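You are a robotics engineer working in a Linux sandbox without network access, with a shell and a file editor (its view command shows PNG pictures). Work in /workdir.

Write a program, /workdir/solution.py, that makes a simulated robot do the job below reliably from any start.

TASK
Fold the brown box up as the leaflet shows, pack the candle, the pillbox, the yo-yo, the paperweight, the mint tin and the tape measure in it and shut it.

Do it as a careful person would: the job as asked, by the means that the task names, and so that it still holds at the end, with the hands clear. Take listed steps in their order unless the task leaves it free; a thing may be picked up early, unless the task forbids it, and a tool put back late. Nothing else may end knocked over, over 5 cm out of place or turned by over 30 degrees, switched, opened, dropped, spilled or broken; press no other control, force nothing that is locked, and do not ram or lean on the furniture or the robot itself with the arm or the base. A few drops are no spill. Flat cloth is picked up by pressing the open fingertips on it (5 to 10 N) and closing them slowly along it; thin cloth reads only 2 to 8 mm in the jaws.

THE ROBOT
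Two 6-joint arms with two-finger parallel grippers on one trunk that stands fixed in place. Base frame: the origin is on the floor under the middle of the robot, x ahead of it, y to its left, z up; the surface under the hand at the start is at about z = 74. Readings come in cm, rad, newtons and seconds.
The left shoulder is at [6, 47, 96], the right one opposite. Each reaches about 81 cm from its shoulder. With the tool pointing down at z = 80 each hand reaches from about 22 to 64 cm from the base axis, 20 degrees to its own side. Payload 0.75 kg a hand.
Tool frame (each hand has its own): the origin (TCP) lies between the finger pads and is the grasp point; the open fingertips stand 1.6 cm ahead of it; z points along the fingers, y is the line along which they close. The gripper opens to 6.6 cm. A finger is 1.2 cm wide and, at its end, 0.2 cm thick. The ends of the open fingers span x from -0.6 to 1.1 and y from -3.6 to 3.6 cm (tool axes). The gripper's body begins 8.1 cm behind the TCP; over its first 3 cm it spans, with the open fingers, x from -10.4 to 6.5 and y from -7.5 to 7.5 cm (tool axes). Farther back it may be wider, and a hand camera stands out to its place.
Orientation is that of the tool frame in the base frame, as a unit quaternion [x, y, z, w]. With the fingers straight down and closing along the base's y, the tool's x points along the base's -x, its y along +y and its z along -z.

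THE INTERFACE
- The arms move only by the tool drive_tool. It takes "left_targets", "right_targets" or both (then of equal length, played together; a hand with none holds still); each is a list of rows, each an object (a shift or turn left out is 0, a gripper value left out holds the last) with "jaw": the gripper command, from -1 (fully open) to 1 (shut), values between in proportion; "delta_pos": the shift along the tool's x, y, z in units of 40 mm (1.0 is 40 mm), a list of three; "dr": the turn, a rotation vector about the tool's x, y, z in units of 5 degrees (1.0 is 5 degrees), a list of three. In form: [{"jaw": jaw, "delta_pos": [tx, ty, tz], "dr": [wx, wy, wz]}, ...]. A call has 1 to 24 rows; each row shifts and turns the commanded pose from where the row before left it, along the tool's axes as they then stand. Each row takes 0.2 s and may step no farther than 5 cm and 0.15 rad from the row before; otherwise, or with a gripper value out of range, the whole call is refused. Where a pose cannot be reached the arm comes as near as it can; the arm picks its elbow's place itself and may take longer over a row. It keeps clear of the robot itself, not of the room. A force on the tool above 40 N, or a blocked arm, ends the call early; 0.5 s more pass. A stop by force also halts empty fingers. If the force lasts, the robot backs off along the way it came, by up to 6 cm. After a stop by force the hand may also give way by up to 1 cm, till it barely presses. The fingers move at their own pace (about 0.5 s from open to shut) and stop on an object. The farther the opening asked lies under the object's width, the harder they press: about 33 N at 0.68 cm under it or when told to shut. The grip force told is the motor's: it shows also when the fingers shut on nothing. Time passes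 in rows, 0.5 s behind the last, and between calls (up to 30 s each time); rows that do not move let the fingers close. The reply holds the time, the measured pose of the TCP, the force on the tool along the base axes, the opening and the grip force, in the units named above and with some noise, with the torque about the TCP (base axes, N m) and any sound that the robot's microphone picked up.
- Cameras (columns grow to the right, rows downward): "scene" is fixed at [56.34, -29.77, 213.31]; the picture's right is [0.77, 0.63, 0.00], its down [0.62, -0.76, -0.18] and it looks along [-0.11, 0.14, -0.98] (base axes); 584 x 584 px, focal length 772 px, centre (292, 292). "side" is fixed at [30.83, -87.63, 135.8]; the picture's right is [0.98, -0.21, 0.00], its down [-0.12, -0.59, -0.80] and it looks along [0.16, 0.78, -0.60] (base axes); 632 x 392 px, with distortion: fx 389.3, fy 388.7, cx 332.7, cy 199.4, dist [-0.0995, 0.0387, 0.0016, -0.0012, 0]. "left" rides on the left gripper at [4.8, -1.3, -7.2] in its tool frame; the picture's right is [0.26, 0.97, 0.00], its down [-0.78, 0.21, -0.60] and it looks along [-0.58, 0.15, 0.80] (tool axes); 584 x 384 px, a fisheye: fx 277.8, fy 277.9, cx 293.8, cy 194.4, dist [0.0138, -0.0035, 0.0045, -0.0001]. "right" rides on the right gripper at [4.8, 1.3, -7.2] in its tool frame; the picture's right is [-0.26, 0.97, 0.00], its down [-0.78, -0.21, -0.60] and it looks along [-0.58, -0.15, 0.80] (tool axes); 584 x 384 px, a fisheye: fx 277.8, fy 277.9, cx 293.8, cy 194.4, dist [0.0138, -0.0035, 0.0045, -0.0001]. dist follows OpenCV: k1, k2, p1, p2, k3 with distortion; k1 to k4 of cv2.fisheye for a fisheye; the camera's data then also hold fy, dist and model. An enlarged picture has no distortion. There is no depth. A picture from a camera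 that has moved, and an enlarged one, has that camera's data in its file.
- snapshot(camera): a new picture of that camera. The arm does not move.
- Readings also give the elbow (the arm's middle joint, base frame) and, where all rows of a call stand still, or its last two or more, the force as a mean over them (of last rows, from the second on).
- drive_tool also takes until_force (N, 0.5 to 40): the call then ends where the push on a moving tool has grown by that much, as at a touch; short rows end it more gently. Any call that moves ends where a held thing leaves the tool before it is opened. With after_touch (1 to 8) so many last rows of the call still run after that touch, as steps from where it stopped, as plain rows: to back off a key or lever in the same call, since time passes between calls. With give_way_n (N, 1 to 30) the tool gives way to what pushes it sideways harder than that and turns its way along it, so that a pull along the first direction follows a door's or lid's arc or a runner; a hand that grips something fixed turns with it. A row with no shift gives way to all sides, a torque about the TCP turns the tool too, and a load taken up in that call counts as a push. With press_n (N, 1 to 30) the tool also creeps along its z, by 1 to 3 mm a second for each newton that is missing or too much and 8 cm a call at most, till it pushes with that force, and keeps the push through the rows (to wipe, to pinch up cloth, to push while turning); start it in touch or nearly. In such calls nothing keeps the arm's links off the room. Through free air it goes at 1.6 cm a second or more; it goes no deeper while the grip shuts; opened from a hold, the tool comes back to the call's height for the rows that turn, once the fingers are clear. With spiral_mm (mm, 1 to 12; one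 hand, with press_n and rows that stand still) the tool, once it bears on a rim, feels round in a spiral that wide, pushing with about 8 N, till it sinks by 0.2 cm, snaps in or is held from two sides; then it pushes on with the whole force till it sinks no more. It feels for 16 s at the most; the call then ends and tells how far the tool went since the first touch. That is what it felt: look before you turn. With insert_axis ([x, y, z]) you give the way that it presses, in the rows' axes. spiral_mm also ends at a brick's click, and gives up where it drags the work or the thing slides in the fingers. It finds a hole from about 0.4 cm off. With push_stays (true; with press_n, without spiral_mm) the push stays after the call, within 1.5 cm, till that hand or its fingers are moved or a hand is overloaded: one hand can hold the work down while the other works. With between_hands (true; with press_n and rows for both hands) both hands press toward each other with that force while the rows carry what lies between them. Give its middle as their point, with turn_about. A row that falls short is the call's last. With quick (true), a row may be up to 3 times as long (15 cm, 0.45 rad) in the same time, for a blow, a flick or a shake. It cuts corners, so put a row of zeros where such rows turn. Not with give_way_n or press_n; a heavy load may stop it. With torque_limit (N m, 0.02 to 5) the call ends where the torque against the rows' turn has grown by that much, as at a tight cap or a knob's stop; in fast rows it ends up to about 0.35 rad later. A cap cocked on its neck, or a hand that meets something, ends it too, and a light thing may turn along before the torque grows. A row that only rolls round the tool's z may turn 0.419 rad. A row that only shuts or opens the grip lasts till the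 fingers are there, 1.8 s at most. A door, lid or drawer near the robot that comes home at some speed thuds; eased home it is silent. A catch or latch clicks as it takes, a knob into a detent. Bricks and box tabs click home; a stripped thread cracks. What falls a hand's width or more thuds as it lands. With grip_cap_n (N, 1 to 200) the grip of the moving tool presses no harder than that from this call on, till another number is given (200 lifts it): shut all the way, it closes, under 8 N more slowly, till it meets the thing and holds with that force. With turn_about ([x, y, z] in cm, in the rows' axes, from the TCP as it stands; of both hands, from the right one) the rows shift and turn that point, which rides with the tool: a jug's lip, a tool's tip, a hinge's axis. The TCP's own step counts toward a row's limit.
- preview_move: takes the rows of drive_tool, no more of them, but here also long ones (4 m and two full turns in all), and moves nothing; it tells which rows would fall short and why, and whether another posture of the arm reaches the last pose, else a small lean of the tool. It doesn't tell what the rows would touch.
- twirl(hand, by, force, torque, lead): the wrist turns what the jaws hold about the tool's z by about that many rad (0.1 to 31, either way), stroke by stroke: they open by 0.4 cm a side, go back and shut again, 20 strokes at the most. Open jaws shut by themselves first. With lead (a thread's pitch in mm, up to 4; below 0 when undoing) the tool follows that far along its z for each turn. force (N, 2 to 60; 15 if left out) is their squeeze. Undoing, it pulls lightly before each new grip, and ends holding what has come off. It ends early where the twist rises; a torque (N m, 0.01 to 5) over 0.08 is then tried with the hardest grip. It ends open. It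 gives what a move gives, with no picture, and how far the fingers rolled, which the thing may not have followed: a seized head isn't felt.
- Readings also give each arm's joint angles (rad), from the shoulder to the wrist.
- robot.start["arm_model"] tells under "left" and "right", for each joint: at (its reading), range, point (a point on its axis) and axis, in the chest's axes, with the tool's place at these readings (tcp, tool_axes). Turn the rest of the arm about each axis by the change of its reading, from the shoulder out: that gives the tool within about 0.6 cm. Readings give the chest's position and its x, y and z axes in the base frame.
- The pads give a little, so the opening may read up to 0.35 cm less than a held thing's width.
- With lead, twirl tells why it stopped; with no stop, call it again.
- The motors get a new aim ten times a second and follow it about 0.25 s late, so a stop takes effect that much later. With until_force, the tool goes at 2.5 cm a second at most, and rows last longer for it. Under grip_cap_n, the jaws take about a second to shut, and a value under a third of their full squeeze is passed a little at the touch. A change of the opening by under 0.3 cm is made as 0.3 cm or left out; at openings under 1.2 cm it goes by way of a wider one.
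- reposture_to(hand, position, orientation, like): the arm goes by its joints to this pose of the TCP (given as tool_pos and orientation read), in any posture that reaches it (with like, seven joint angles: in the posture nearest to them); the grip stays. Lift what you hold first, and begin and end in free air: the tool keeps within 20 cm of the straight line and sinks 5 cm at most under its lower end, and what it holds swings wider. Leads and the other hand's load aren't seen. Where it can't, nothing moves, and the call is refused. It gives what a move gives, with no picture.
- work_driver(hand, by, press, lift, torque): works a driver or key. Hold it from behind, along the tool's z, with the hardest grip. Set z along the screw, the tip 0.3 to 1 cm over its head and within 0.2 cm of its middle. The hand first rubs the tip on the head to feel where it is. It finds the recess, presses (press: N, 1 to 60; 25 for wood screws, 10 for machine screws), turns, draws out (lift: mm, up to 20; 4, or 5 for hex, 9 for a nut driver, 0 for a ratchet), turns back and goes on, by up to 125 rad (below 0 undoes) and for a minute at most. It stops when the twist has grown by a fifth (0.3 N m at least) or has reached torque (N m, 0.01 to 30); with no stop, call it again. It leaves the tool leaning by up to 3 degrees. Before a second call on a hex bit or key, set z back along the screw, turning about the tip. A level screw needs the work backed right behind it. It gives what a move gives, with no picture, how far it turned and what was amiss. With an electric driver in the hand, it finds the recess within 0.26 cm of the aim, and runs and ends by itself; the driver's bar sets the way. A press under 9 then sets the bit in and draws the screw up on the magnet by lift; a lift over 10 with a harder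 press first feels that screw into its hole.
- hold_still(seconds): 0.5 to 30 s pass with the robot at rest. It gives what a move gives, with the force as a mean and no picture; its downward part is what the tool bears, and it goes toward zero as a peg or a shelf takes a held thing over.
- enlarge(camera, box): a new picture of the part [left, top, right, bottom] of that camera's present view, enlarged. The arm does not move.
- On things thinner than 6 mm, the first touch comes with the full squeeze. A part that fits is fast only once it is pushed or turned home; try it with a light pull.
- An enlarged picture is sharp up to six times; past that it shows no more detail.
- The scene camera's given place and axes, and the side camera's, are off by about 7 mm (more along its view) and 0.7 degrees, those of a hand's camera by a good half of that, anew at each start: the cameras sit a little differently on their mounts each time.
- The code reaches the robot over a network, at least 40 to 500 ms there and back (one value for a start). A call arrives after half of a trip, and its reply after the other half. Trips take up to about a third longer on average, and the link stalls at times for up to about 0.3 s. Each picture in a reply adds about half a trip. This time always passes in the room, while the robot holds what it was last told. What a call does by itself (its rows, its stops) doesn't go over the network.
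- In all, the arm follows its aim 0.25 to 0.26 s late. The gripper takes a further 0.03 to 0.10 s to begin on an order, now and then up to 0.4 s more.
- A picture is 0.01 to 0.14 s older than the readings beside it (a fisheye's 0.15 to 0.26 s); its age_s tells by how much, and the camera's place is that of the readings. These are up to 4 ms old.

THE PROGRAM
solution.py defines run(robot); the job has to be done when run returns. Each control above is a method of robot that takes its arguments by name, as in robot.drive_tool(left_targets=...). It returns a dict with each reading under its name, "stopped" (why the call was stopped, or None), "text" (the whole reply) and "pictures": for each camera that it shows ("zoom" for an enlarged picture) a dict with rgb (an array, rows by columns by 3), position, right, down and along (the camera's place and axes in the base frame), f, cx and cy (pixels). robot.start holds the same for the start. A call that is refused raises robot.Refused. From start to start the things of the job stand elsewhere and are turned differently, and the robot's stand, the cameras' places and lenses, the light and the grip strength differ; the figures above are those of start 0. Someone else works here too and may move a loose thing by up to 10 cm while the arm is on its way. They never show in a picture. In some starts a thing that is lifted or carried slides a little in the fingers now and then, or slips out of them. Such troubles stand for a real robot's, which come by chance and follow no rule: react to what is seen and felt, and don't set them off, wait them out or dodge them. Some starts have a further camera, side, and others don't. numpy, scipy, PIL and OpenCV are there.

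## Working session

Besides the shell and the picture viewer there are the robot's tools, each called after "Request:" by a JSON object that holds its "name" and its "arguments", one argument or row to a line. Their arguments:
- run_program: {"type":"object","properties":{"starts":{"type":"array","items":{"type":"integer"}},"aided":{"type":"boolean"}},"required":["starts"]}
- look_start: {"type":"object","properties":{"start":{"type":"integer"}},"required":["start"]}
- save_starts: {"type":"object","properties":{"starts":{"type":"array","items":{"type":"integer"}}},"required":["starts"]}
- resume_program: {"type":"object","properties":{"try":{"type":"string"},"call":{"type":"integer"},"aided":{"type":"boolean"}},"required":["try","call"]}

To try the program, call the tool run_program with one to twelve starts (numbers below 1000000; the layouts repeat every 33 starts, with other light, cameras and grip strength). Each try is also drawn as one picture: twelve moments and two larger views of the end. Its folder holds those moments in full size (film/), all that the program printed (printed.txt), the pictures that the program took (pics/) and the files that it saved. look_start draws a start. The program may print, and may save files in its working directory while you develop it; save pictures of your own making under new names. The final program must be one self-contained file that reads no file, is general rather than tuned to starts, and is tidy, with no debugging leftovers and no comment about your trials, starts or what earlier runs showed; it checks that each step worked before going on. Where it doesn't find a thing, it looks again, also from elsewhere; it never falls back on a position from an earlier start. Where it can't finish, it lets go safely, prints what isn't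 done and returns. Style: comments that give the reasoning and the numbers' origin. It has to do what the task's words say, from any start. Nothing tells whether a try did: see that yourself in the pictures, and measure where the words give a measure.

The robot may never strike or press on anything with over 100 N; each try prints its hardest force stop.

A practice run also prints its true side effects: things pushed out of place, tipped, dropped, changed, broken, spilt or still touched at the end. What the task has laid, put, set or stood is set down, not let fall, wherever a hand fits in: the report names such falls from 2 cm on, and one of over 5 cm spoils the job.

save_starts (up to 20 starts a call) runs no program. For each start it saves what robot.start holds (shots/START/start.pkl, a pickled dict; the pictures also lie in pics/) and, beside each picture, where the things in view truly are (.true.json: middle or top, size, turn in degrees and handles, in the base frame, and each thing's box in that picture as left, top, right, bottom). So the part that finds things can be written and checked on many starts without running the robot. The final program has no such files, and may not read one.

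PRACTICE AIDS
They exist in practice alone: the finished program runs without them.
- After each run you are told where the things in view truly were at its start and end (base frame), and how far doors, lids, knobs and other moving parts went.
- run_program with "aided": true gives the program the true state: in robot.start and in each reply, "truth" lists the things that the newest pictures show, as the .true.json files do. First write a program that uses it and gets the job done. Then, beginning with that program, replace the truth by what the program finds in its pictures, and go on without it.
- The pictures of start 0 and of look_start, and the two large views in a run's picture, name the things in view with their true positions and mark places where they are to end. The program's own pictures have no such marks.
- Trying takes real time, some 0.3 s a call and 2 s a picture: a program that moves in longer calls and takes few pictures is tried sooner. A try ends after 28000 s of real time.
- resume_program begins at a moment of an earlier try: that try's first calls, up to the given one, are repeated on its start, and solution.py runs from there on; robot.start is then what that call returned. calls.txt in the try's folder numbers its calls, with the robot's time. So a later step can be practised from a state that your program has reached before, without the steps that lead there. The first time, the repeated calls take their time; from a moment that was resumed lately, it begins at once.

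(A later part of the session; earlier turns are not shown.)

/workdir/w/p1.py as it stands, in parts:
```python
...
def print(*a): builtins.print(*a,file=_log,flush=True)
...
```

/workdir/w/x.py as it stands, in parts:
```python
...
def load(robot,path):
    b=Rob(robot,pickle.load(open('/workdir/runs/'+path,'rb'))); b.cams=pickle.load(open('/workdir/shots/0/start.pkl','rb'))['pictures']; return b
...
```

View /workdir/start0/pics/000_scene.png

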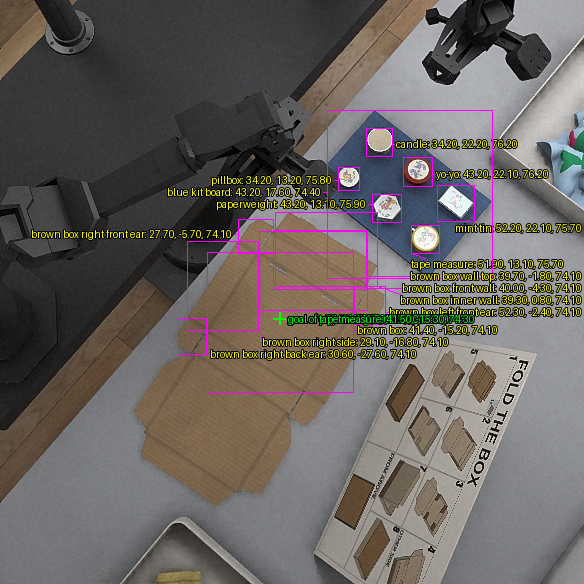

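```bash
cd /workdir; cat w/map.py; python3 w/map.py; cat runs/050_start0/printed.txt | tail -30; ls runs | tail -60 | tr '\n' ' '
```

```text
import pickle,json,glob,sys
exec(open('w/kin.py').read()); exec(open('w/lib1.py').read()); exec(open('w/vis0.py').read())
sys.path.insert(0,'w'); from mont import mont
ims=[]
for s in range(20):
    st=pickle.load(open(f'shots/{s}/start.pkl','rb')); c=Cam(st['pictures']['scene'])
    k=3; X,Y=np.meshgrid(np.arange(95,-5,-1/k),np.arange(60,-80,-1/k),indexing='ij')
    uv=c.project(np.stack([X,Y,np.full_like(X,74)],-1)).astype(np.float32)
    im=cv2.remap(c.img[...,::-1].copy(),uv[...,0],uv[...,1],cv2.INTER_LINEAR)
    px=lambda x,y:(int((60-y)*k),int((95-x)*k))
    for y,col in((47,(0,255,0)),(-47,(0,0,255))):
        cv2.circle(im,px(6,y),int(60.6*k),col,1); cv2.circle(im,px(6,y),int(74*k),col,1)
    ims.append(im)
    T={t['name']:t for t in json.load(open(glob.glob(f'shots/{s}/pics/*scene.true.json')[0]))['things']}
    b=T.get('brown box'); o=T.get('blue kit board')
    print(s,b and (b['centre'][:2],round((b['yaw']+360)%360-180)),o and (o['centre'][:2],o['yaw']), b and round(np.hypot(b['centre'][0]-6,b['centre'][1]-47)))
mont(ims,'w/m.png',5,.9,list(range(20)))
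0 ([41.4, -15.2], 8) ([43.2, 17.6], -90.0) 72
1 ([44.0, -12.8], -3) ([42.9, 20.4], 95.0) 71
2 ([44.5, -8.4], -10) None 67
3 ([27.2, -34.8], -53) None 85
4 ([40.2, -18.7], 20) ([43.4, 13.2], -84.0) 74
5 ([40.5, -11.8], 11) ([43.1, 18.1], -89.0) 68
6 ([44.5, -16.4], 23) ([43.6, 19.0], -98.0) 74
7 ([39.7, -10.1], -10) ([43.8, 21.0], -92.0) 66
8 ([46.0, -13.5], 1) ([44.0, 19.2], -88.0) 73
9 ([41.6, -8.2], -30) None 66
10 ([45.9, -13.0], -32) ([43.1, 17.7], -88.0) 72
11 ([42.8, -26.4], -29) ([44.2, 11.0], -88.0) 82
12 ([41.3, -26.9], 17) ([52.7, 9.7], -81.0) 82
13 ([31.6, -13.0], -1) None 65
14 ([46.0, -7.6], -2) ([44.5, 24.5], -90.0) 68
15 ([47.0, -21.6], 4) ([42.0, 18.0], -176.0) 80
16 ([41.4, -8.8], -16) None 66
17 ([44.5, -6.4], -9) ([36.1, 31.8], 176.0) 66
18 ([47.3, -24.5], 15) ([48.6, 9.0], -88.0) 83
19 ([43.5, -23.3], 8) ([40.9, 16.1], 172.0) 80
002_start0 003_start7 004_start0 005_start0 006_start0 007_start0 008_start0 009_start0 010_start0 011_start0 012_start0 013_start0 014_start0 015_start0 016_start0 017_start0 018_start0 019_start0 020_start0 021_start0 022_start0 023_start0 024_start0 025_start0 026_start0 027_start0 028_start0 029_start0 030_start0 031_start0 032_start0 033_start0 034_start0 035_start0 036_start0 037_start0 038_start0 039_start0 040_start0 041_start0 042_start0 043_start0 044_start0 045_start0 046_start0 047_start0 048_start0 049_start0 050_start0 
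```

View /workdir/w/m.png

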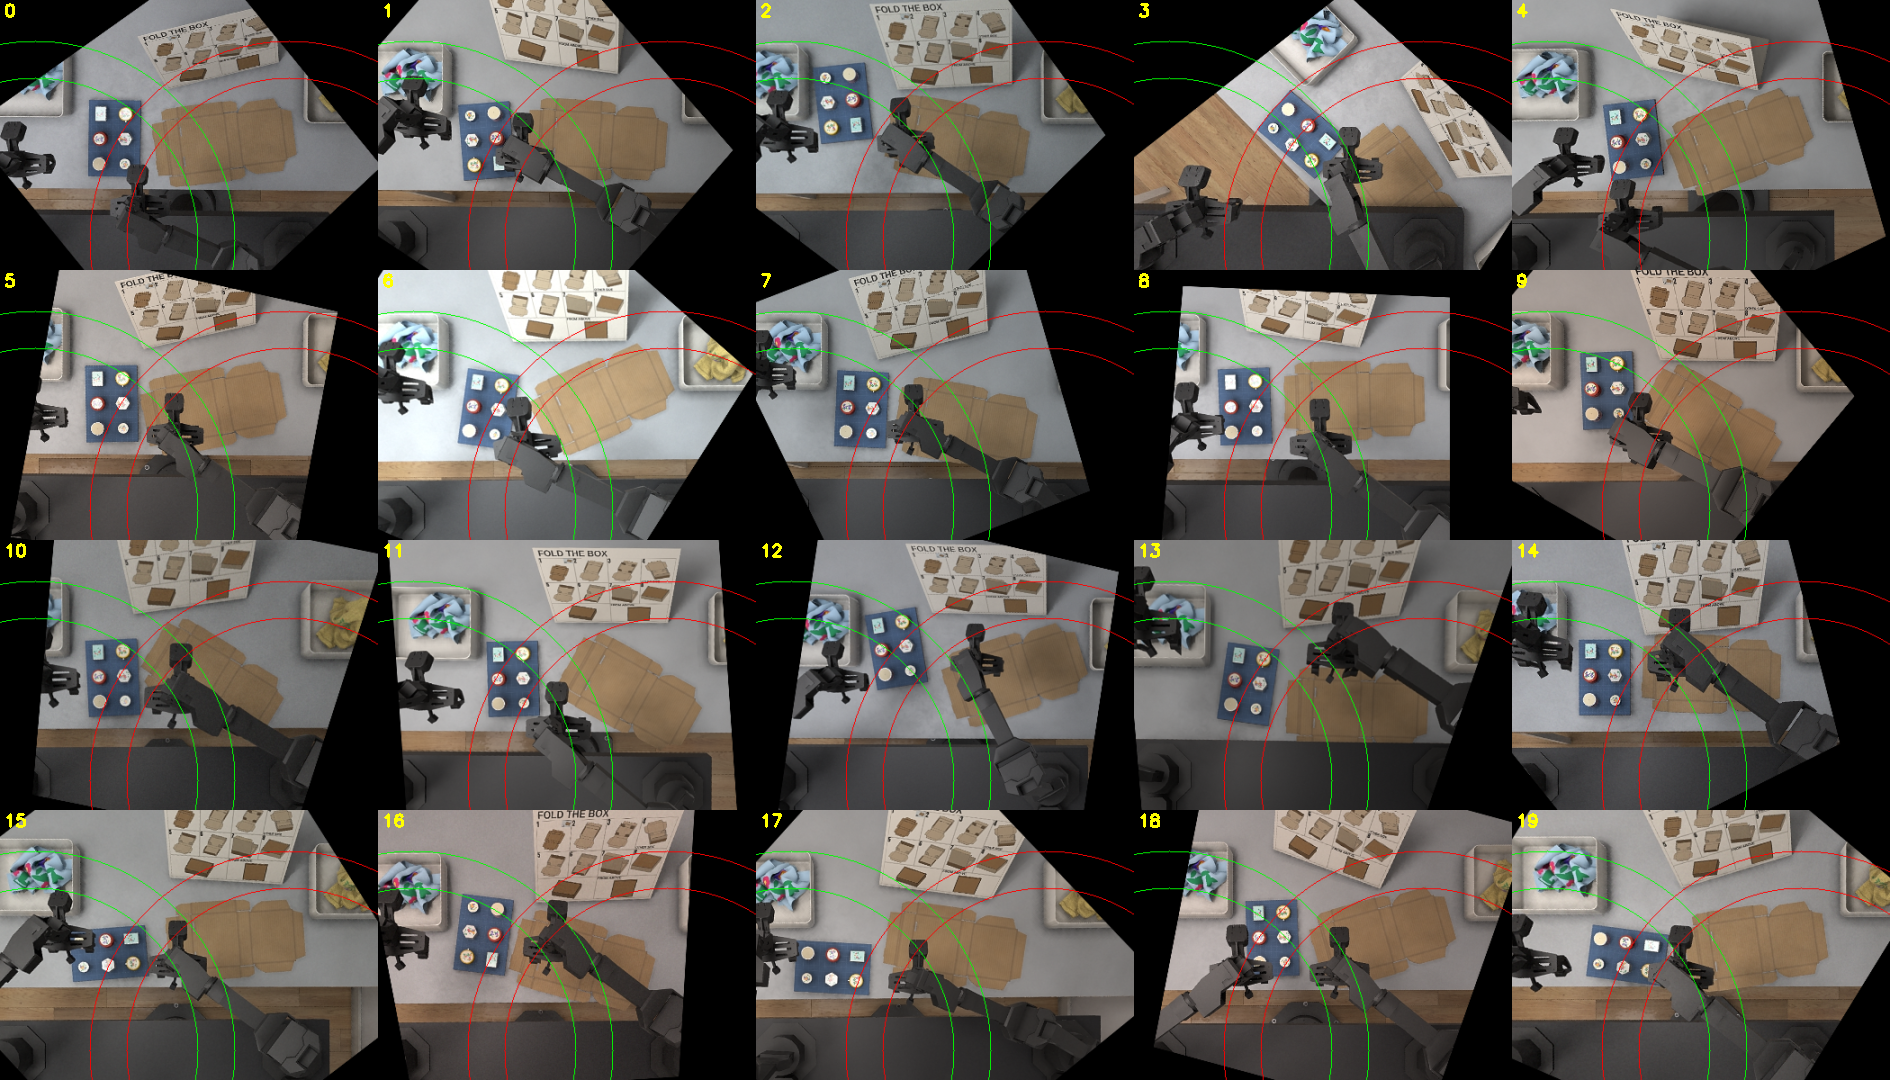

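```bash
cd /workdir; ls runs/031_start0 runs/036_start0; for r in 029 031 034 036 041; do echo == $r; cat runs/${r}_start0/out.txt | cut -c1-330 | tail -32; done
```

```text
runs/031_start0:
calls.txt
film
film.png
out.txt
p07_f.png
p08_f.png
p09_s.png
p10_s.png
p11_s.png
p12_f.png
pics
printed.txt
solution.py
state_L.pkl
state_pin.pkl
state_rolled.pkl
state_s1.pkl

runs/036_start0:
calls.txt
film
film.png
out.txt
p01_s.png
p03_s.png
p04_f.png
pics
printed.txt
solution.py
state_rolled.pkl
state_seated.pkl
== 029
  ! stops so far: 5, the hardest at 40 N
carry [ 37.48 -18.07  74.     0.  ]
zdir [-0.26  0.33 -0.91] xdir [-0.75  0.53  0.4 ]
left front ear sg 1 lean 24 bear[ 4. 13. 18. 20.]:27 | 18 s67 w6.3/6.55 f0.0 F20 box[-0.1  0.1]1 | 52 s68 w5.3/5.37 f0.7 F21 box[ 0. -0.]1 | 82 s72 w3.9/3.96 f0.0 F23 box[0.  0.1]1 | 108 s73 w2.5/2.48 f0.1 F24 box[0.  0.1]2 | 128 s71 w1.0/1.04 f0.0 F21 box[0.  0.1]2 rest 69.0 side 83.3 70.5
zdir [-0.26 -0.33 -0.91] xdir [-0.75 -0.53  0.4 ]
left back ear sg -1 lean 24 bear[ 5. 13. 20.]:24 | 19 s66 w6.3/6.25 f0.1 F19 box[-0.2  0.6]0 | 50 s66 w5.3/5.48 f0.0 F19 box[-0.2  0.6]0 | 80 s70 w3.9/3.92 f0.1 F19 box[-0.2  0.6]0 | 104 s72 w2.5/2.52 f0.0 F19 box[-0.2  0.5]0 | 126 s71 w1.0/1.07 f0.0 F18 box[-0.2  0.5]0 rest 62.2 side 70.5 70.8
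carry [ 44.08 -18.07  74.     0.02]
zdir [ 0.21  0.29 -0.93] xdir [-0.76 -0.55 -0.34]
right front ear sg 1 lean 20 bear[10. 17. 18. 18.]:20 | 14 s78 w6.3/6.55 f0.1 F17 box[0.3 0.1]0 | 56 s79 w5.3/5.4 f0.4 F19 box[0.3 0.1]0 | 87 s80 w3.9/4.14 f2.8 F21 box[0.3 0.2]-1 | 112 s80 w2.5/2.63 f2.8 F20 box[0.3 0.3]-1 | 134 s80 w1.0/1.15 f0.9 F19 box[0.3 0.4]-1 rest 66.6 side 85.6 78.5
zdir [ 0.26 -0.33 -0.91] xdir [-0.75  0.53 -0.4 ]
right back ear sg -1 lean 24 bear[14. 17. 22.]:14 | 14 s78 w6.3/6.51 f0.1 F19 box[0.2 0.1]0 | 55 s79 w5.3/5.33 f0.0 F13 box[0.2 0.1]1 | 84 s82 w3.9/4.03 f0.2 F10 box[ 0.1 -0.1]1 | 110 s82 w2.5/2.55 f0.2 F12 box[ 0.1 -0.2]1 | 132 s82 w1.0/0.96 f0.1 F15 box[ 0.1 -0.3]1 rest 66.3 side 78.5 81.6
MARK ears 632
== 031
at [10.   0.4] [ 0. 19. -0.] ears 66.0 64.4 sides 81.6 83.6 box [0.3 0.2] 0 w 5.51 0.0 tilt 40 [6.7, -7.0, -8.5]
8.2,0.5 [8.4 0.7] [ 1. 19.  0.] ears 66.0 64.4 sides 81.6 83.6 box [0.3 0.2] 0 w 5.51 0.1 tilt 40 [-8.7, 11.2, 4.6]
7.9,1.6 [8.2 1.5] [ 4. 22.  1.] ears 66.0 64.4 sides 81.6 83.6 box [0.3 0.2] 0 w 5.51 0.2 tilt 40 [-0.6, 0.7, -8.9]
7.2,2.9 [7.7 2.6] [ 9. 26.  3.] ears 66.0 64.4 sides 81.6 83.6 box [0.3 0.2] 0 w 5.51 1.0 tilt 40 [1.4, 0.6, -9.5]
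6.3,4.6 [6.8 4.1] [16. 32.  6.] ears 66.0 64.4 sides 81.6 83.6 box [0.3 0.2] 0 w 5.51 1.1 tilt 35 [-2.7, 3.9, -7.5]
5.0,6.0 [5.5 5.8] [30. 33.  6.] ears 67.6 66.8 sides 81.6 78.5 box [0.3 0.2] 0 w 5.55 0.9 tilt 30 [-11.2, 16.0, 0.8]
3.4,7.0 [3.9 6.9] [44. 34.  6.] ears 71.5 70.8 sides 81.6 74.0 box [0.3 0.2] 0 w 5.55 1.3 tilt 26 [-10.5, 16.9, 0.2]
1.6,7.6 [1.9 7.7] [58. 34.  6.] ears 78.4 77.4 sides 81.6 72.7 box [0.3 0.2] 0 w 5.51 1.3 tilt 21 [-12.7, 21.9, -1.2]
-0.3,7.8 [-0.1  8. ] [73. 34.  6.] ears 83.8 83.3 sides 81.6 72.7 box [0.3 0.2] 0 w 5.51 0.9 tilt 18 [-12.0, 21.2, -0.2]
-2.1,7.5 [-2.3  8. ] [87. 33.  6.] ears 92.8 93.7 sides 81.6 72.8 box [0.3 0.2] 0 w 5.51 0.4 tilt 22 [5.4, -9.1, 4.0]
rest [ 8.  11.7] [41. 20.  1.] ears 70.0 68.3 sides 81.6 73.0 box [0.3 0.2] 0 w 5.51 0.0 tilt 15 [-0.8, 1.0, -7.1]
MARK s1 691
at [7.4 5.4] [41. 20.  1.] ears 69.9 68.3 sides 81.6 73.0 box [0.3 0.2] 0 w 4.0 0.0 tilt 0 [11.7, -18.5, -4.2]
3.5,6.7 [3.7 7.4] [52. 32.  5.] ears 75.6 74.2 sides 81.6 72.1 box [0.3 0.2] 0 w 3.96 0.2 tilt 1 [-10.6, 19.9, 2.8]
1.5,7.3 [1.6 7.8] [65. 32.  6.] ears 80.8 79.9 sides 81.6 72.0 box [0.3 0.2] 0 w 4.0 0.0 tilt 1 [-11.1, 22.3, 1.4]
-0.5,7.4 [-0.3  7.8] [78. 32.  6.] ears 85.5 85.0 sides 81.6 72.0 box [0.3 0.2] 0 w 4.0 0.0 tilt 3 [-8.3, 18.4, 2.3]
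-2.0,7.0 [-2.   7.6] [89. 32.  6.] ears 95.2 96.2 sides 81.6 72.2 box [0.3 0.2] 0 w 4.0 0.0 tilt 7 [-10.0, 20.6, 4.2]
-3.0,6.0 [-3.3  6.9] [94. 41.  9.] ears 106.2 106.5 sides 81.6 74.6 box [0.3 0.2] 0 w 4.48 0.1 tilt 8 [-10.1, 22.0, 3.8]
-3.4,4.8 [-3.6  5.9] [93. 54. 15.] ears 107.4 108.3 sides 81.6 79.5 box [0.3 0.2] 0 w 4.44 0.2 tilt 9 [3.9, -8.1, 10.0]
-3.3,3.9 [-3.7  5.3] [92. 61. 20.] ears 105.0 105.4 sides 81.6 83.0 box [0.3 0.2] 0 w 4.14 0.1 tilt 9 [5.6, -12.0, 11.3]
-3.0,3.1 [-3.6  4.6] [90. 74. 20.] ears 99.2 100.3 sides 81.6 86.7 box [0.3 0.2] 0 w 3.7 2.9 tilt 10 [-0.2, -0.1, 9.9]
-2.5,2.5 [-3.2  4.4] [91. 75. 21.] ears 99.1 99.2 sides 81.6 87.4 box [0.3 0.1] 0 w 3.15 8.2 tilt 9 [-9.1, 17.4, 10.9]
  ! stops so far: 6, the hardest at 40 N
  ! stopped in row 1 (right hand): the force on the tool passed its limit at 40 N (the readings are from after the stop); the commanded pose is now the measured one
STOP stopped in row 1 (right hand): the force on the tool passed its limit at 40 N (the readings are from after the stop); the commanded pose is now the measured one
-1.8,2.0 [-2.4  4.2] [91. 80. 24.] ears 94.1 96.1 sides 81.6 88.3 box [0.4 0.1] 0 w 2.29 10.9 tilt 9 [-7.1, 14.3, 0.1]
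-1.2,1.8 [-2.2  4.3] [91. 88. 18.] ears 91.6 92.7 sides 81.6 89.0 box [ 0.5 -0.4] 1 w 1.63 9.5 tilt 9 [-8.5, 17.3, 12.3]
-0.8,1.7 [-1.9  4.3] [90. 98. 17.] ears 90.0 90.0 sides 81.6 90.1 box [ 0.5 -0.6] 0 w 1.11 20.3 tilt 9 [8.7, -16.7, 4.7]
grip [-1.8  4.3] [90. 98. 17.] ears 89.8 89.8 sides 81.6 90.1 box [ 0.5 -0.6] 0 w 1.07 33.4 tilt 9 [6.5, -11.8, 4.0]
open [-3.   4.4] [87. 90. 14.] ears 89.4 89.4 sides 81.6 88.9 box [ 0.5 -1.2] 1 w 3.51 0.3 tilt 9 [6.4, -13.0, 4.7]
up [-2.3 12.1] [50. 57. 10.] ears 83.7 81.3 sides 81.6 82.9 box [ 0.5 -1.3] 1 w 3.48 0.1 tilt 7 [-5.8, 12.0, 0.9]
MARK rolled 717
== 034
  ! stops so far: 5, the hardest at 40 N
hold [ 38.58 -11.87  74.     0.  ] {'-front ear': 85.4, 'wall top': 20.1, 'front wall': 38.1, 'inner wall': 1.4, '-side': 89.5, '+front ear': 66.3, '-back ear': 65.8, '+side': 73.0, '+back ear': 61.7, '-lid wing': 93.8, '+lid wing': 85.7, 'lid flap': 92.9}
MARK sh 700
at [7.9 5.3] [38. 20.  1.] ears 85.6 66.3 sides 89.6 73.0 box [0.2 0.1] 0 w 4.0 0.1 tilt 0 [7.5, -10.2, -3.8]
3.5,6.7 [3.4 7.1] [46. 41. 10.] ears 86.5 70.5 sides 89.6 73.0 box [ 0.3 -0. ] -1 w 3.96 0.1 tilt 0 [-8.0, 15.4, 7.0]
1.5,7.3 [1.4 7.5] [61. 38.  9.] ears 87.8 78.2 sides 89.7 73.0 box [ 0.3 -0. ] -1 w 4.0 0.0 tilt 0 [-8.6, 17.5, 2.6]
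-0.5,7.4 [-0.5  7.5] [78. 34.  6.] ears 88.9 85.2 sides 89.8 73.0 box [ 0.3 -0. ] -1 w 4.0 0.0 tilt 0 [-9.5, 20.8, 1.7]
-2.0,7.1 [-1.9  7. ] [90. 34.  6.] ears 89.8 98.7 sides 89.9 73.0 box [ 0.3 -0. ] -1 w 4.25 0.2 tilt 0 [-10.5, 21.3, 3.7]
-3.1,6.1 [-2.9  6.1] [91. 52. 11.] ears 90.1 105.0 sides 89.9 73.0 box [ 0.3 -0.1] -1 w 4.7 0.0 tilt 0 [-11.0, 23.6, 5.0]
-3.6,4.8 [-3.6  4.8] [91. 76. 12.] ears 90.1 98.0 sides 90.0 73.0 box [ 0.4 -0.2] -2 w 5.18 0.1 tilt 0 [-6.7, 13.9, 6.7]
-3.5,3.7 [-3.4  3.6] [90. 97. 12.] ears 89.6 92.6 sides 90.0 73.0 box [ 0.4 -0.2] -2 w 5.22 0.0 tilt 0 [0.2, 0.5, 8.4]
-3.1,2.8 [-3.   2.6] [90. 98. 32.] ears 89.9 90.0 sides 90.0 73.0 box [ 0.3 -0.1] -1 w 4.85 0.2 tilt 0 [0.4, 2.3, 8.4]
-2.5,2.1 [-2.4  1.4] [90. 98. 50.] ears 90.0 90.0 sides 90.1 73.0 box [0.1 0.3] 0 w 3.89 1.1 tilt 0 [-1.0, 0.6, 6.6]
-1.8,1.7 [-1.8  1.2] [90. 98. 58.] ears 89.7 89.7 sides 90.1 73.0 box [-0.1  0.7] 1 w 2.41 1.5 tilt 1 [-5.4, 7.4, 7.9]
-1.2,1.5 [-1.4  1.2] [89. 93. 67.] ears 89.5 89.5 sides 90.0 73.0 box [-0.1  0.7] 1 w 2.07 29.8 tilt 1 [5.5, -13.8, 13.6]
-0.8,1.5 [-1.4  1.2] [89. 90. 71.] ears 89.5 89.5 sides 90.0 73.0 box [-0.1  0.7] 1 w 2.04 28.0 tilt 0 [4.8, -14.8, 11.6]
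grip [-1.1  1.2] [89. 78. 90.] ears 89.5 89.5 sides 90.0 73.0 box [-0.1  0.7] 1 w 1.63 24.5 tilt 1 [5.0, -13.4, 10.4]
open [-1.9  0.9] [88. 81. 76.] ears 89.5 89.4 sides 90.0 73.0 box [-0.1  0.6] 1 w 3.51 0.4 tilt 1 [2.3, -8.0, 4.6]
up [-2.1  7. ] [51. 56. 43.] ears 87.1 81.6 sides 89.8 73.0 box [0.  0.5] 0 w 3.51 0.1 tilt 0 [6.6, -12.4, -4.8]
bear[11. 17. 20.]:18
pressed [-0.3  4.5] [45. 68. 55.] ears 87.3 87.3 sides 90.5 73.0 box [0.2 0.1] 0 w 0.0 25.2 tilt 0 [1.4, -1.0, 20.1]
up [-0.3  7.8] [46. 56. 43.] ears 87.1 79.8 sides 90.3 73.0 box [0.2 0.1] 0 w 0.0 24.9 tilt 0 [0.3, -0.8, -7.1]
MARK rolled 735
== 036
  ! stops so far: 5, the hardest at 40 N
at [7.8 5.5] [38. 20.  1.] ears 85.6 66.3 sides 89.6 73.0 box [0.2 0.1] 0 w 4.0 0.1 tilt 0 [9.4, -13.1, -3.6]
3.5,6.7 [3.4 7.2] [47. 39.  8.] ears 86.6 71.1 sides 89.6 73.0 box [ 0.3 -0.1] -1 w 3.96 0.1 tilt 0 [-9.2, 16.2, 5.1]
1.5,7.3 [1.3 7.6] [62. 38.  9.] ears 87.8 78.4 sides 89.7 73.0 box [ 0.3 -0.1] -1 w 4.0 0.0 tilt 0 [-10.9, 18.1, 4.2]
-0.5,7.4 [-0.4  7.6] [78. 33.  6.] ears 88.8 84.9 sides 89.8 73.0 box [ 0.3 -0.1] -1 w 4.0 0.1 tilt 0 [-12.0, 21.5, 1.6]
-2.0,7.1 [-1.9  7.1] [90. 33.  6.] ears 89.6 98.0 sides 89.9 73.0 box [ 0.3 -0.1] -1 w 4.25 0.1 tilt 0 [-11.2, 22.0, 3.2]
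-3.1,6.1 [-3.   6.2] [91. 52. 11.] ears 90.1 105.1 sides 89.9 73.0 box [ 0.3 -0.1] -1 w 4.7 0.0 tilt 0 [-11.1, 23.3, 5.3]
-3.5,4.8 [-3.6  5.1] [91. 71. 12.] ears 90.1 98.2 sides 90.0 73.0 box [ 0.4 -0.2] -2 w 5.14 0.1 tilt 0 [-2.1, 4.0, 7.2]
-3.5,3.4 [-3.5  3.6] [90. 98. 12.] ears 89.7 93.3 sides 90.0 73.0 box [ 0.4 -0.2] -2 w 5.22 0.1 tilt 1 [5.0, -7.7, 9.1]
-3.1,2.4 [-3.3  2.8] [91. 98. 27.] ears 90.1 91.8 sides 90.0 73.0 box [ 0.3 -0. ] -1 w 4.4 0.1 tilt 1 [-3.8, 8.8, 8.9]
-2.9,2.2 [-3.1  2.5] [91. 98. 29.] ears 90.0 90.0 sides 90.0 73.0 box [0.1 0.3] 0 w 3.4 0.7 tilt 0 [-10.0, 17.3, 6.4]
  ! stopped in row 1 (left hand): the held thing left the tool; the commanded pose is now the measured one
STOP stopped in row 1 (left hand): the held thing left the tool; the commanded pose is now the measured one
-2.5,1.8 [-2.5  1.6] [88. 96. 51.] ears 89.5 89.5 sides 90.0 73.0 box [0.1 0.3] 0 w 2.81 1.2 tilt 0 [-5.7, 11.2, 0.2]
-2.4,0.9 [-2.4  0.7] [89. 98. 58.] ears 89.5 89.5 sides 90.0 73.0 box [0.1 0.3] 0 w 2.66 2.3 tilt 0 [10.8, -17.4, 3.6]
-2.4,0.0 [-2.4  0.3] [89. 97. 59.] ears 89.5 89.5 sides 90.0 73.0 box [0.1 0.3] 0 w 2.74 3.3 tilt 0 [-6.5, 13.4, 8.0]
-1.9,0.0 [-2.1  0.1] [88. 84. 80.] ears 89.5 89.5 sides 89.9 73.0 box [0.2 0.1] 0 w 2.07 8.9 tilt 0 [-0.2, 1.2, 3.1]
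-1.4,0.0 [-1.6  0.1] [ 89.  72. 101.] ears 89.6 89.6 sides 89.9 73.0 box [ 0.2 -0.1] 0 w 1.41 16.2 tilt 0 [12.4, -21.6, 3.0]
-0.8,0.0 [-1.   0.1] [ 90.  71. 109.] ears 89.6 89.6 sides 89.9 73.0 box [ 0.1 -0.1] 0 w 0.81 23.9 tilt 1 [12.0, -22.5, 2.6]
grip [-1.   0.1] [ 90.  71. 109.] ears 89.6 89.6 sides 89.9 73.0 box [ 0.1 -0.1] 0 w 0.81 23.9 tilt 1 [3.9, -6.0, 0.3]
open [-2.3  0.1] [ 90.  77. 102.] ears 89.6 89.6 sides 89.9 73.0 box [ 0.1 -0. ] 0 w 3.55 0.5 tilt 1 [5.3, -11.4, 0.2]
up [-2.1  7.3] [ 90.  78. 101.] ears 89.6 89.6 sides 89.9 73.0 box [0.  0.1] 0 w 3.51 0.1 tilt 1 [0.5, -1.9, -6.4]
MARK rolled 725
  ! heard: click, click
bear[ 9. 14. 18.]:16
pressed [-0.5  4.6] [90. 81. 98.] ears 89.6 89.7 sides 89.9 89.7 box [ 0.3 -0. ] 0 w 0.0 24.0 tilt 0 [-8.6, 14.6, 18.1]
bear[10. 19. 22.]:23
pressed [-0.4  4.6] [90. 81. 98.] ears 89.6 89.6 sides 89.9 89.7 box [ 0.3 -0. ] 0 w 0.0 24.5 tilt 0 [-5.2, 9.3, 22.1]
bear[16. 24. 26. 31.]:34
pressed [-0.5  4.6] [90. 88. 92.] ears 89.6 90.0 sides 89.9 89.7 box [ 0.3 -0. ] 0 w 0.0 23.7 tilt 0 [9.6, -18.7, 30.6]
up [-0.4  8.4] [89. 88. 91.] ears 89.6 89.6 sides 89.9 89.7 box [ 0.3 -0. ] 0 w 0.0 23.9 tilt 0 [-0.2, 0.2, -7.9]
MARK seated 745
== 041
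  ! stops so far: 5, the hardest at 40 N
lpin [-0.03 -0.95  0.3 ] bear[10. 17. 18. 21.]:22
left back ear ['135 w4.48 f0.7', '172 w0.63 f14.4', '93 w4.51 f0.0'] [ 0.32 -0.13  0.  ]
right back ear ['131 w4.51 f0.0', '172 w0.59 f16.7', '94 w4.51 f0.0'] [ 0.32 -0.13  0.  ]
MARK homed 780
14 {'-side': 90.4, '-back ear': 94.0, '+side': 89.1, 'lid': 7.3, '+back ear': 92.7, '-lid wing': 93.8, '+lid wing': 85.6, 'lid flap': 92.9} [ 0.3 -0.1  0. ] 0.22 [  0.42 -21.03   3.1 ]
28 {'-side': 90.4, '-back ear': 94.0, '+side': 89.1, 'lid': 12.7, '+back ear': 92.7, '-lid wing': 93.8, '+lid wing': 85.6, 'lid flap': 92.2} [ 0.3 -0.1  0. ] 0.22 [  0.42 -20.03   5.7 ]
42 {'-side': 90.4, '-back ear': 94.0, '+side': 89.1, 'lid': 12.9, '+back ear': 92.7, '-lid wing': 93.8, '+lid wing': 85.6, 'lid flap': 92.0} [ 0.3 -0.1  0. ] 0.22 [  0.42 -18.33   8.3 ]
56 {'-side': 90.4, '-back ear': 94.0, '+side': 89.1, 'lid': 12.9, '+back ear': 92.7, '-lid wing': 93.8, '+lid wing': 85.6, 'lid flap': 91.4} [ 0.3 -0.1  0. ] 0.22 [  0.42 -16.23  10.3 ]
rest {'-side': 90.4, '-back ear': 94.0, '+side': 89.1, 'lid': -1.5, '+back ear': 92.7, '-lid wing': 93.8, '+lid wing': 85.6, 'lid flap': 93.0} [  0.22 -21.23   2.3 ]
MARK lifted 798
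```

```bash
cd /workdir; python3 - <<'E'
import json,glob,pickle
for s in (0,1,4,12,15):
    T={t['name']:t for t in json.load(open(glob.glob(f'shots/{s}/pics/*scene.true.json')[0]))['things']}
    print(s,[(n,t.get('size'),t.get('foot_top_z')) for n,t in T.items() if 'brown box ' not in n])
for s in range(20):
    st=pickle.load(open(f'shots/{s}/start.pkl','rb')); p=st['pictures']['scene']
    print(s,[round(x) for x in p['position']],round(p['f']),p['rgb'].shape,p.get('model'),list(st['pictures']),st['right_tool_pos'],st['left_tool_pos'])
E
```

```text
0 [('brown box', [20.3, 17.3, 0.3], [74.0, 74.3]), ('candle', [4.6, 4.6, 2.6], [74.9, 77.5]), ('pillbox', [3.9, 3.9, 1.8], [74.9, 76.7]), ('yo-yo', [5.0, 5.0, 2.6], [74.9, 77.5]), ('paperweight', [5.2, 4.5, 2.0], [74.9, 76.9]), ('mint tin', [4.2, 5.6, 1.7], [74.9, 76.6]), ('tape measure', [5.0, 5.5, 1.7], [74.9, 76.6]), ('blue kit board', [19.0, 28.0, 0.9], [74.0, 74.9])]
1 [('brown box', [20.3, 17.3, 0.3], [74.0, 74.3]), ('candle', [4.6, 4.6, 2.6], [74.9, 77.5]), ('pillbox', [3.9, 3.9, 1.8], [74.9, 76.7]), ('yo-yo', [5.0, 5.0, 2.6], [74.9, 77.5]), ('paperweight', [5.2, 4.5, 2.0], [74.9, 76.9]), ('mint tin', [4.2, 5.6, 1.7], [74.9, 76.6]), ('tape measure', [5.0, 5.5, 1.7], [74.9, 76.6]), ('blue kit board', [19.0, 28.0, 0.9], [74.0, 74.9])]
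4 [('brown box', [20.3, 17.3, 0.3], [74.0, 74.3]), ('candle', [4.6, 4.6, 2.6], [74.9, 77.5]), ('pillbox', [3.9, 3.9, 1.8], [74.9, 76.7]), ('yo-yo', [5.0, 5.0, 2.6], [74.9, 77.5]), ('paperweight', [5.2, 4.5, 2.0], [74.9, 76.9]), ('mint tin', [4.2, 5.6, 1.7], [74.9, 76.6]), ('tape measure', [5.0, 5.5, 1.7], [74.9, 76.6]), ('blue kit board', [19.0, 28.0, 0.9], [74.0, 74.9])]
12 [('brown box', [20.3, 17.3, 0.3], [74.0, 74.3]), ('candle', [4.6, 4.6, 2.6], [74.9, 77.5]), ('pillbox', [3.9, 3.9, 1.8], [74.9, 76.7]), ('yo-yo', [5.0, 5.0, 2.6], [74.9, 77.5]), ('paperweight', [5.2, 4.5, 2.0], [74.9, 76.9]), ('mint tin', [4.2, 5.6, 1.7], [74.9, 76.6]), ('tape measure', [5.0, 5.5, 1.7], [74.9, 76.6]), ('blue kit board', [19.0, 28.0, 0.9], [74.0, 74.9])]
15 [('brown box', [20.3, 17.3, 0.3], [74.0, 74.3]), ('candle', [4.6, 4.6, 2.6], [74.9, 77.5]), ('pillbox', [3.9, 3.9, 1.8], [74.9, 76.7]), ('yo-yo', [5.0, 5.0, 2.6], [74.9, 77.5]), ('paperweight', [5.2, 4.5, 2.0], [74.9, 76.9]), ('mint tin', [4.2, 5.6, 1.7], [74.9, 76.6]), ('tape measure', [5.0, 5.5, 1.7], [74.9, 76.6]), ('blue kit board', [19.0, 28.0, 0.9], [74.0, 74.9])]
0 [56, -30, 213] 772 (584, 584, 3) None ['scene', 'right', 'left', 'side'] [28.71, -2.78, 106.8] [39.38, 27.98, 105.01]
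1 [4, -36, 211] 743 (584, 584, 3) None ['scene', 'right', 'left', 'side'] [28.21, -5.76, 102.85] [35.77, 21.65, 105.75]
2 [11, -32, 207] 714 (584, 584, 3) None ['scene', 'right', 'left', 'side'] [34.52, -6.97, 100.82] [34.44, 23.67, 104.3]
3 [56, -46, 183] 581 (584, 584, 3) None ['scene', 'right', 'left', 'side'] [37.28, -28.63, 98.61] [28.51, 4.63, 105.67]
4 [58, -62, 209] 680 (584, 584, 3) None ['scene', 'right', 'left', 'side'] [27.46, -8.85, 106.33] [38.83, 15.06, 94.57]
5 [37, -21, 212] 782 (584, 584, 3) None ['scene', 'right', 'left', 'side'] [33.6, -10.41, 103.12] [37.64, 26.79, 104.97]
6 [24, -28, 183] 521 (584, 584, 3) None ['scene', 'right', 'left', 'side'] [27.5, -8.76, 106.84] [41.97, 28.36, 98.73]
7 [10, -13, 214] 799 (584, 584, 3) None ['scene', 'right', 'left', 'side'] [28.63, -3.2, 105.82] [44.47, 38.84, 100.68]
8 [47, -6, 183] 622 (584, 584, 3) None ['scene', 'right', 'left', 'side'] [34.49, -7.39, 101.92] [40.11, 24.62, 98.42]
9 [21, -28, 173] 563 (584, 584, 3) None ['scene', 'right', 'left', 'side'] [28.71, -0.73, 94.54] [37.79, 30.67, 101.56]
10 [18, -5, 176] 560 (584, 584, 3) None ['scene', 'right', 'left', 'side'] [28.17, -6.16, 107.13] [33.41, 25.09, 102.57]
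11 [41, -32, 181] 528 (584, 584, 3) None ['scene', 'right', 'left', 'side'] [31.55, -15.94, 104.47] [37.57, 18.05, 100.67]
12 [37, -48, 214] 775 (584, 584, 3) None ['scene', 'right', 'left', 'side'] [43.54, -26.41, 97.13] [39.49, 13.25, 96.67]
13 [1, 5, 175] 511 (584, 584, 3) None ['scene', 'right', 'left', 'side'] [34.41, -7.36, 97.93] [37.23, 36.94, 104.33]
14 [9, -11, 174] 514 (584, 584, 3) None ['scene', 'right', 'left', 'side'] [34.51, -7.17, 102.29] [37.02, 26.55, 103.38]
15 [25, -17, 185] 461 (584, 584, 3) None ['scene', 'right', 'left', 'side'] [33.67, -10.28, 97.52] [40.31, 19.01, 98.37]
16 [20, 0, 176] 547 (584, 584, 3) None ['scene', 'right', 'left', 'side'] [35.15, -2.88, 98.55] [36.82, 33.08, 103.37]
17 [22, 21, 185] 488 (584, 584, 3) None ['scene', 'right', 'left', 'side'] [28.32, 5.31, 94.33] [36.7, 44.59, 99.43]
18 [29, -7, 185] 579 (584, 584, 3) None ['scene', 'right', 'left', 'side'] [32.95, -12.58, 99.42] [33.42, 11.47, 102.5]
19 [31, -31, 180] 485 (584, 584, 3) None ['scene', 'right', 'left', 'side'] [32.55, -13.63, 102.8] [35.14, 22.6, 102.8]
```

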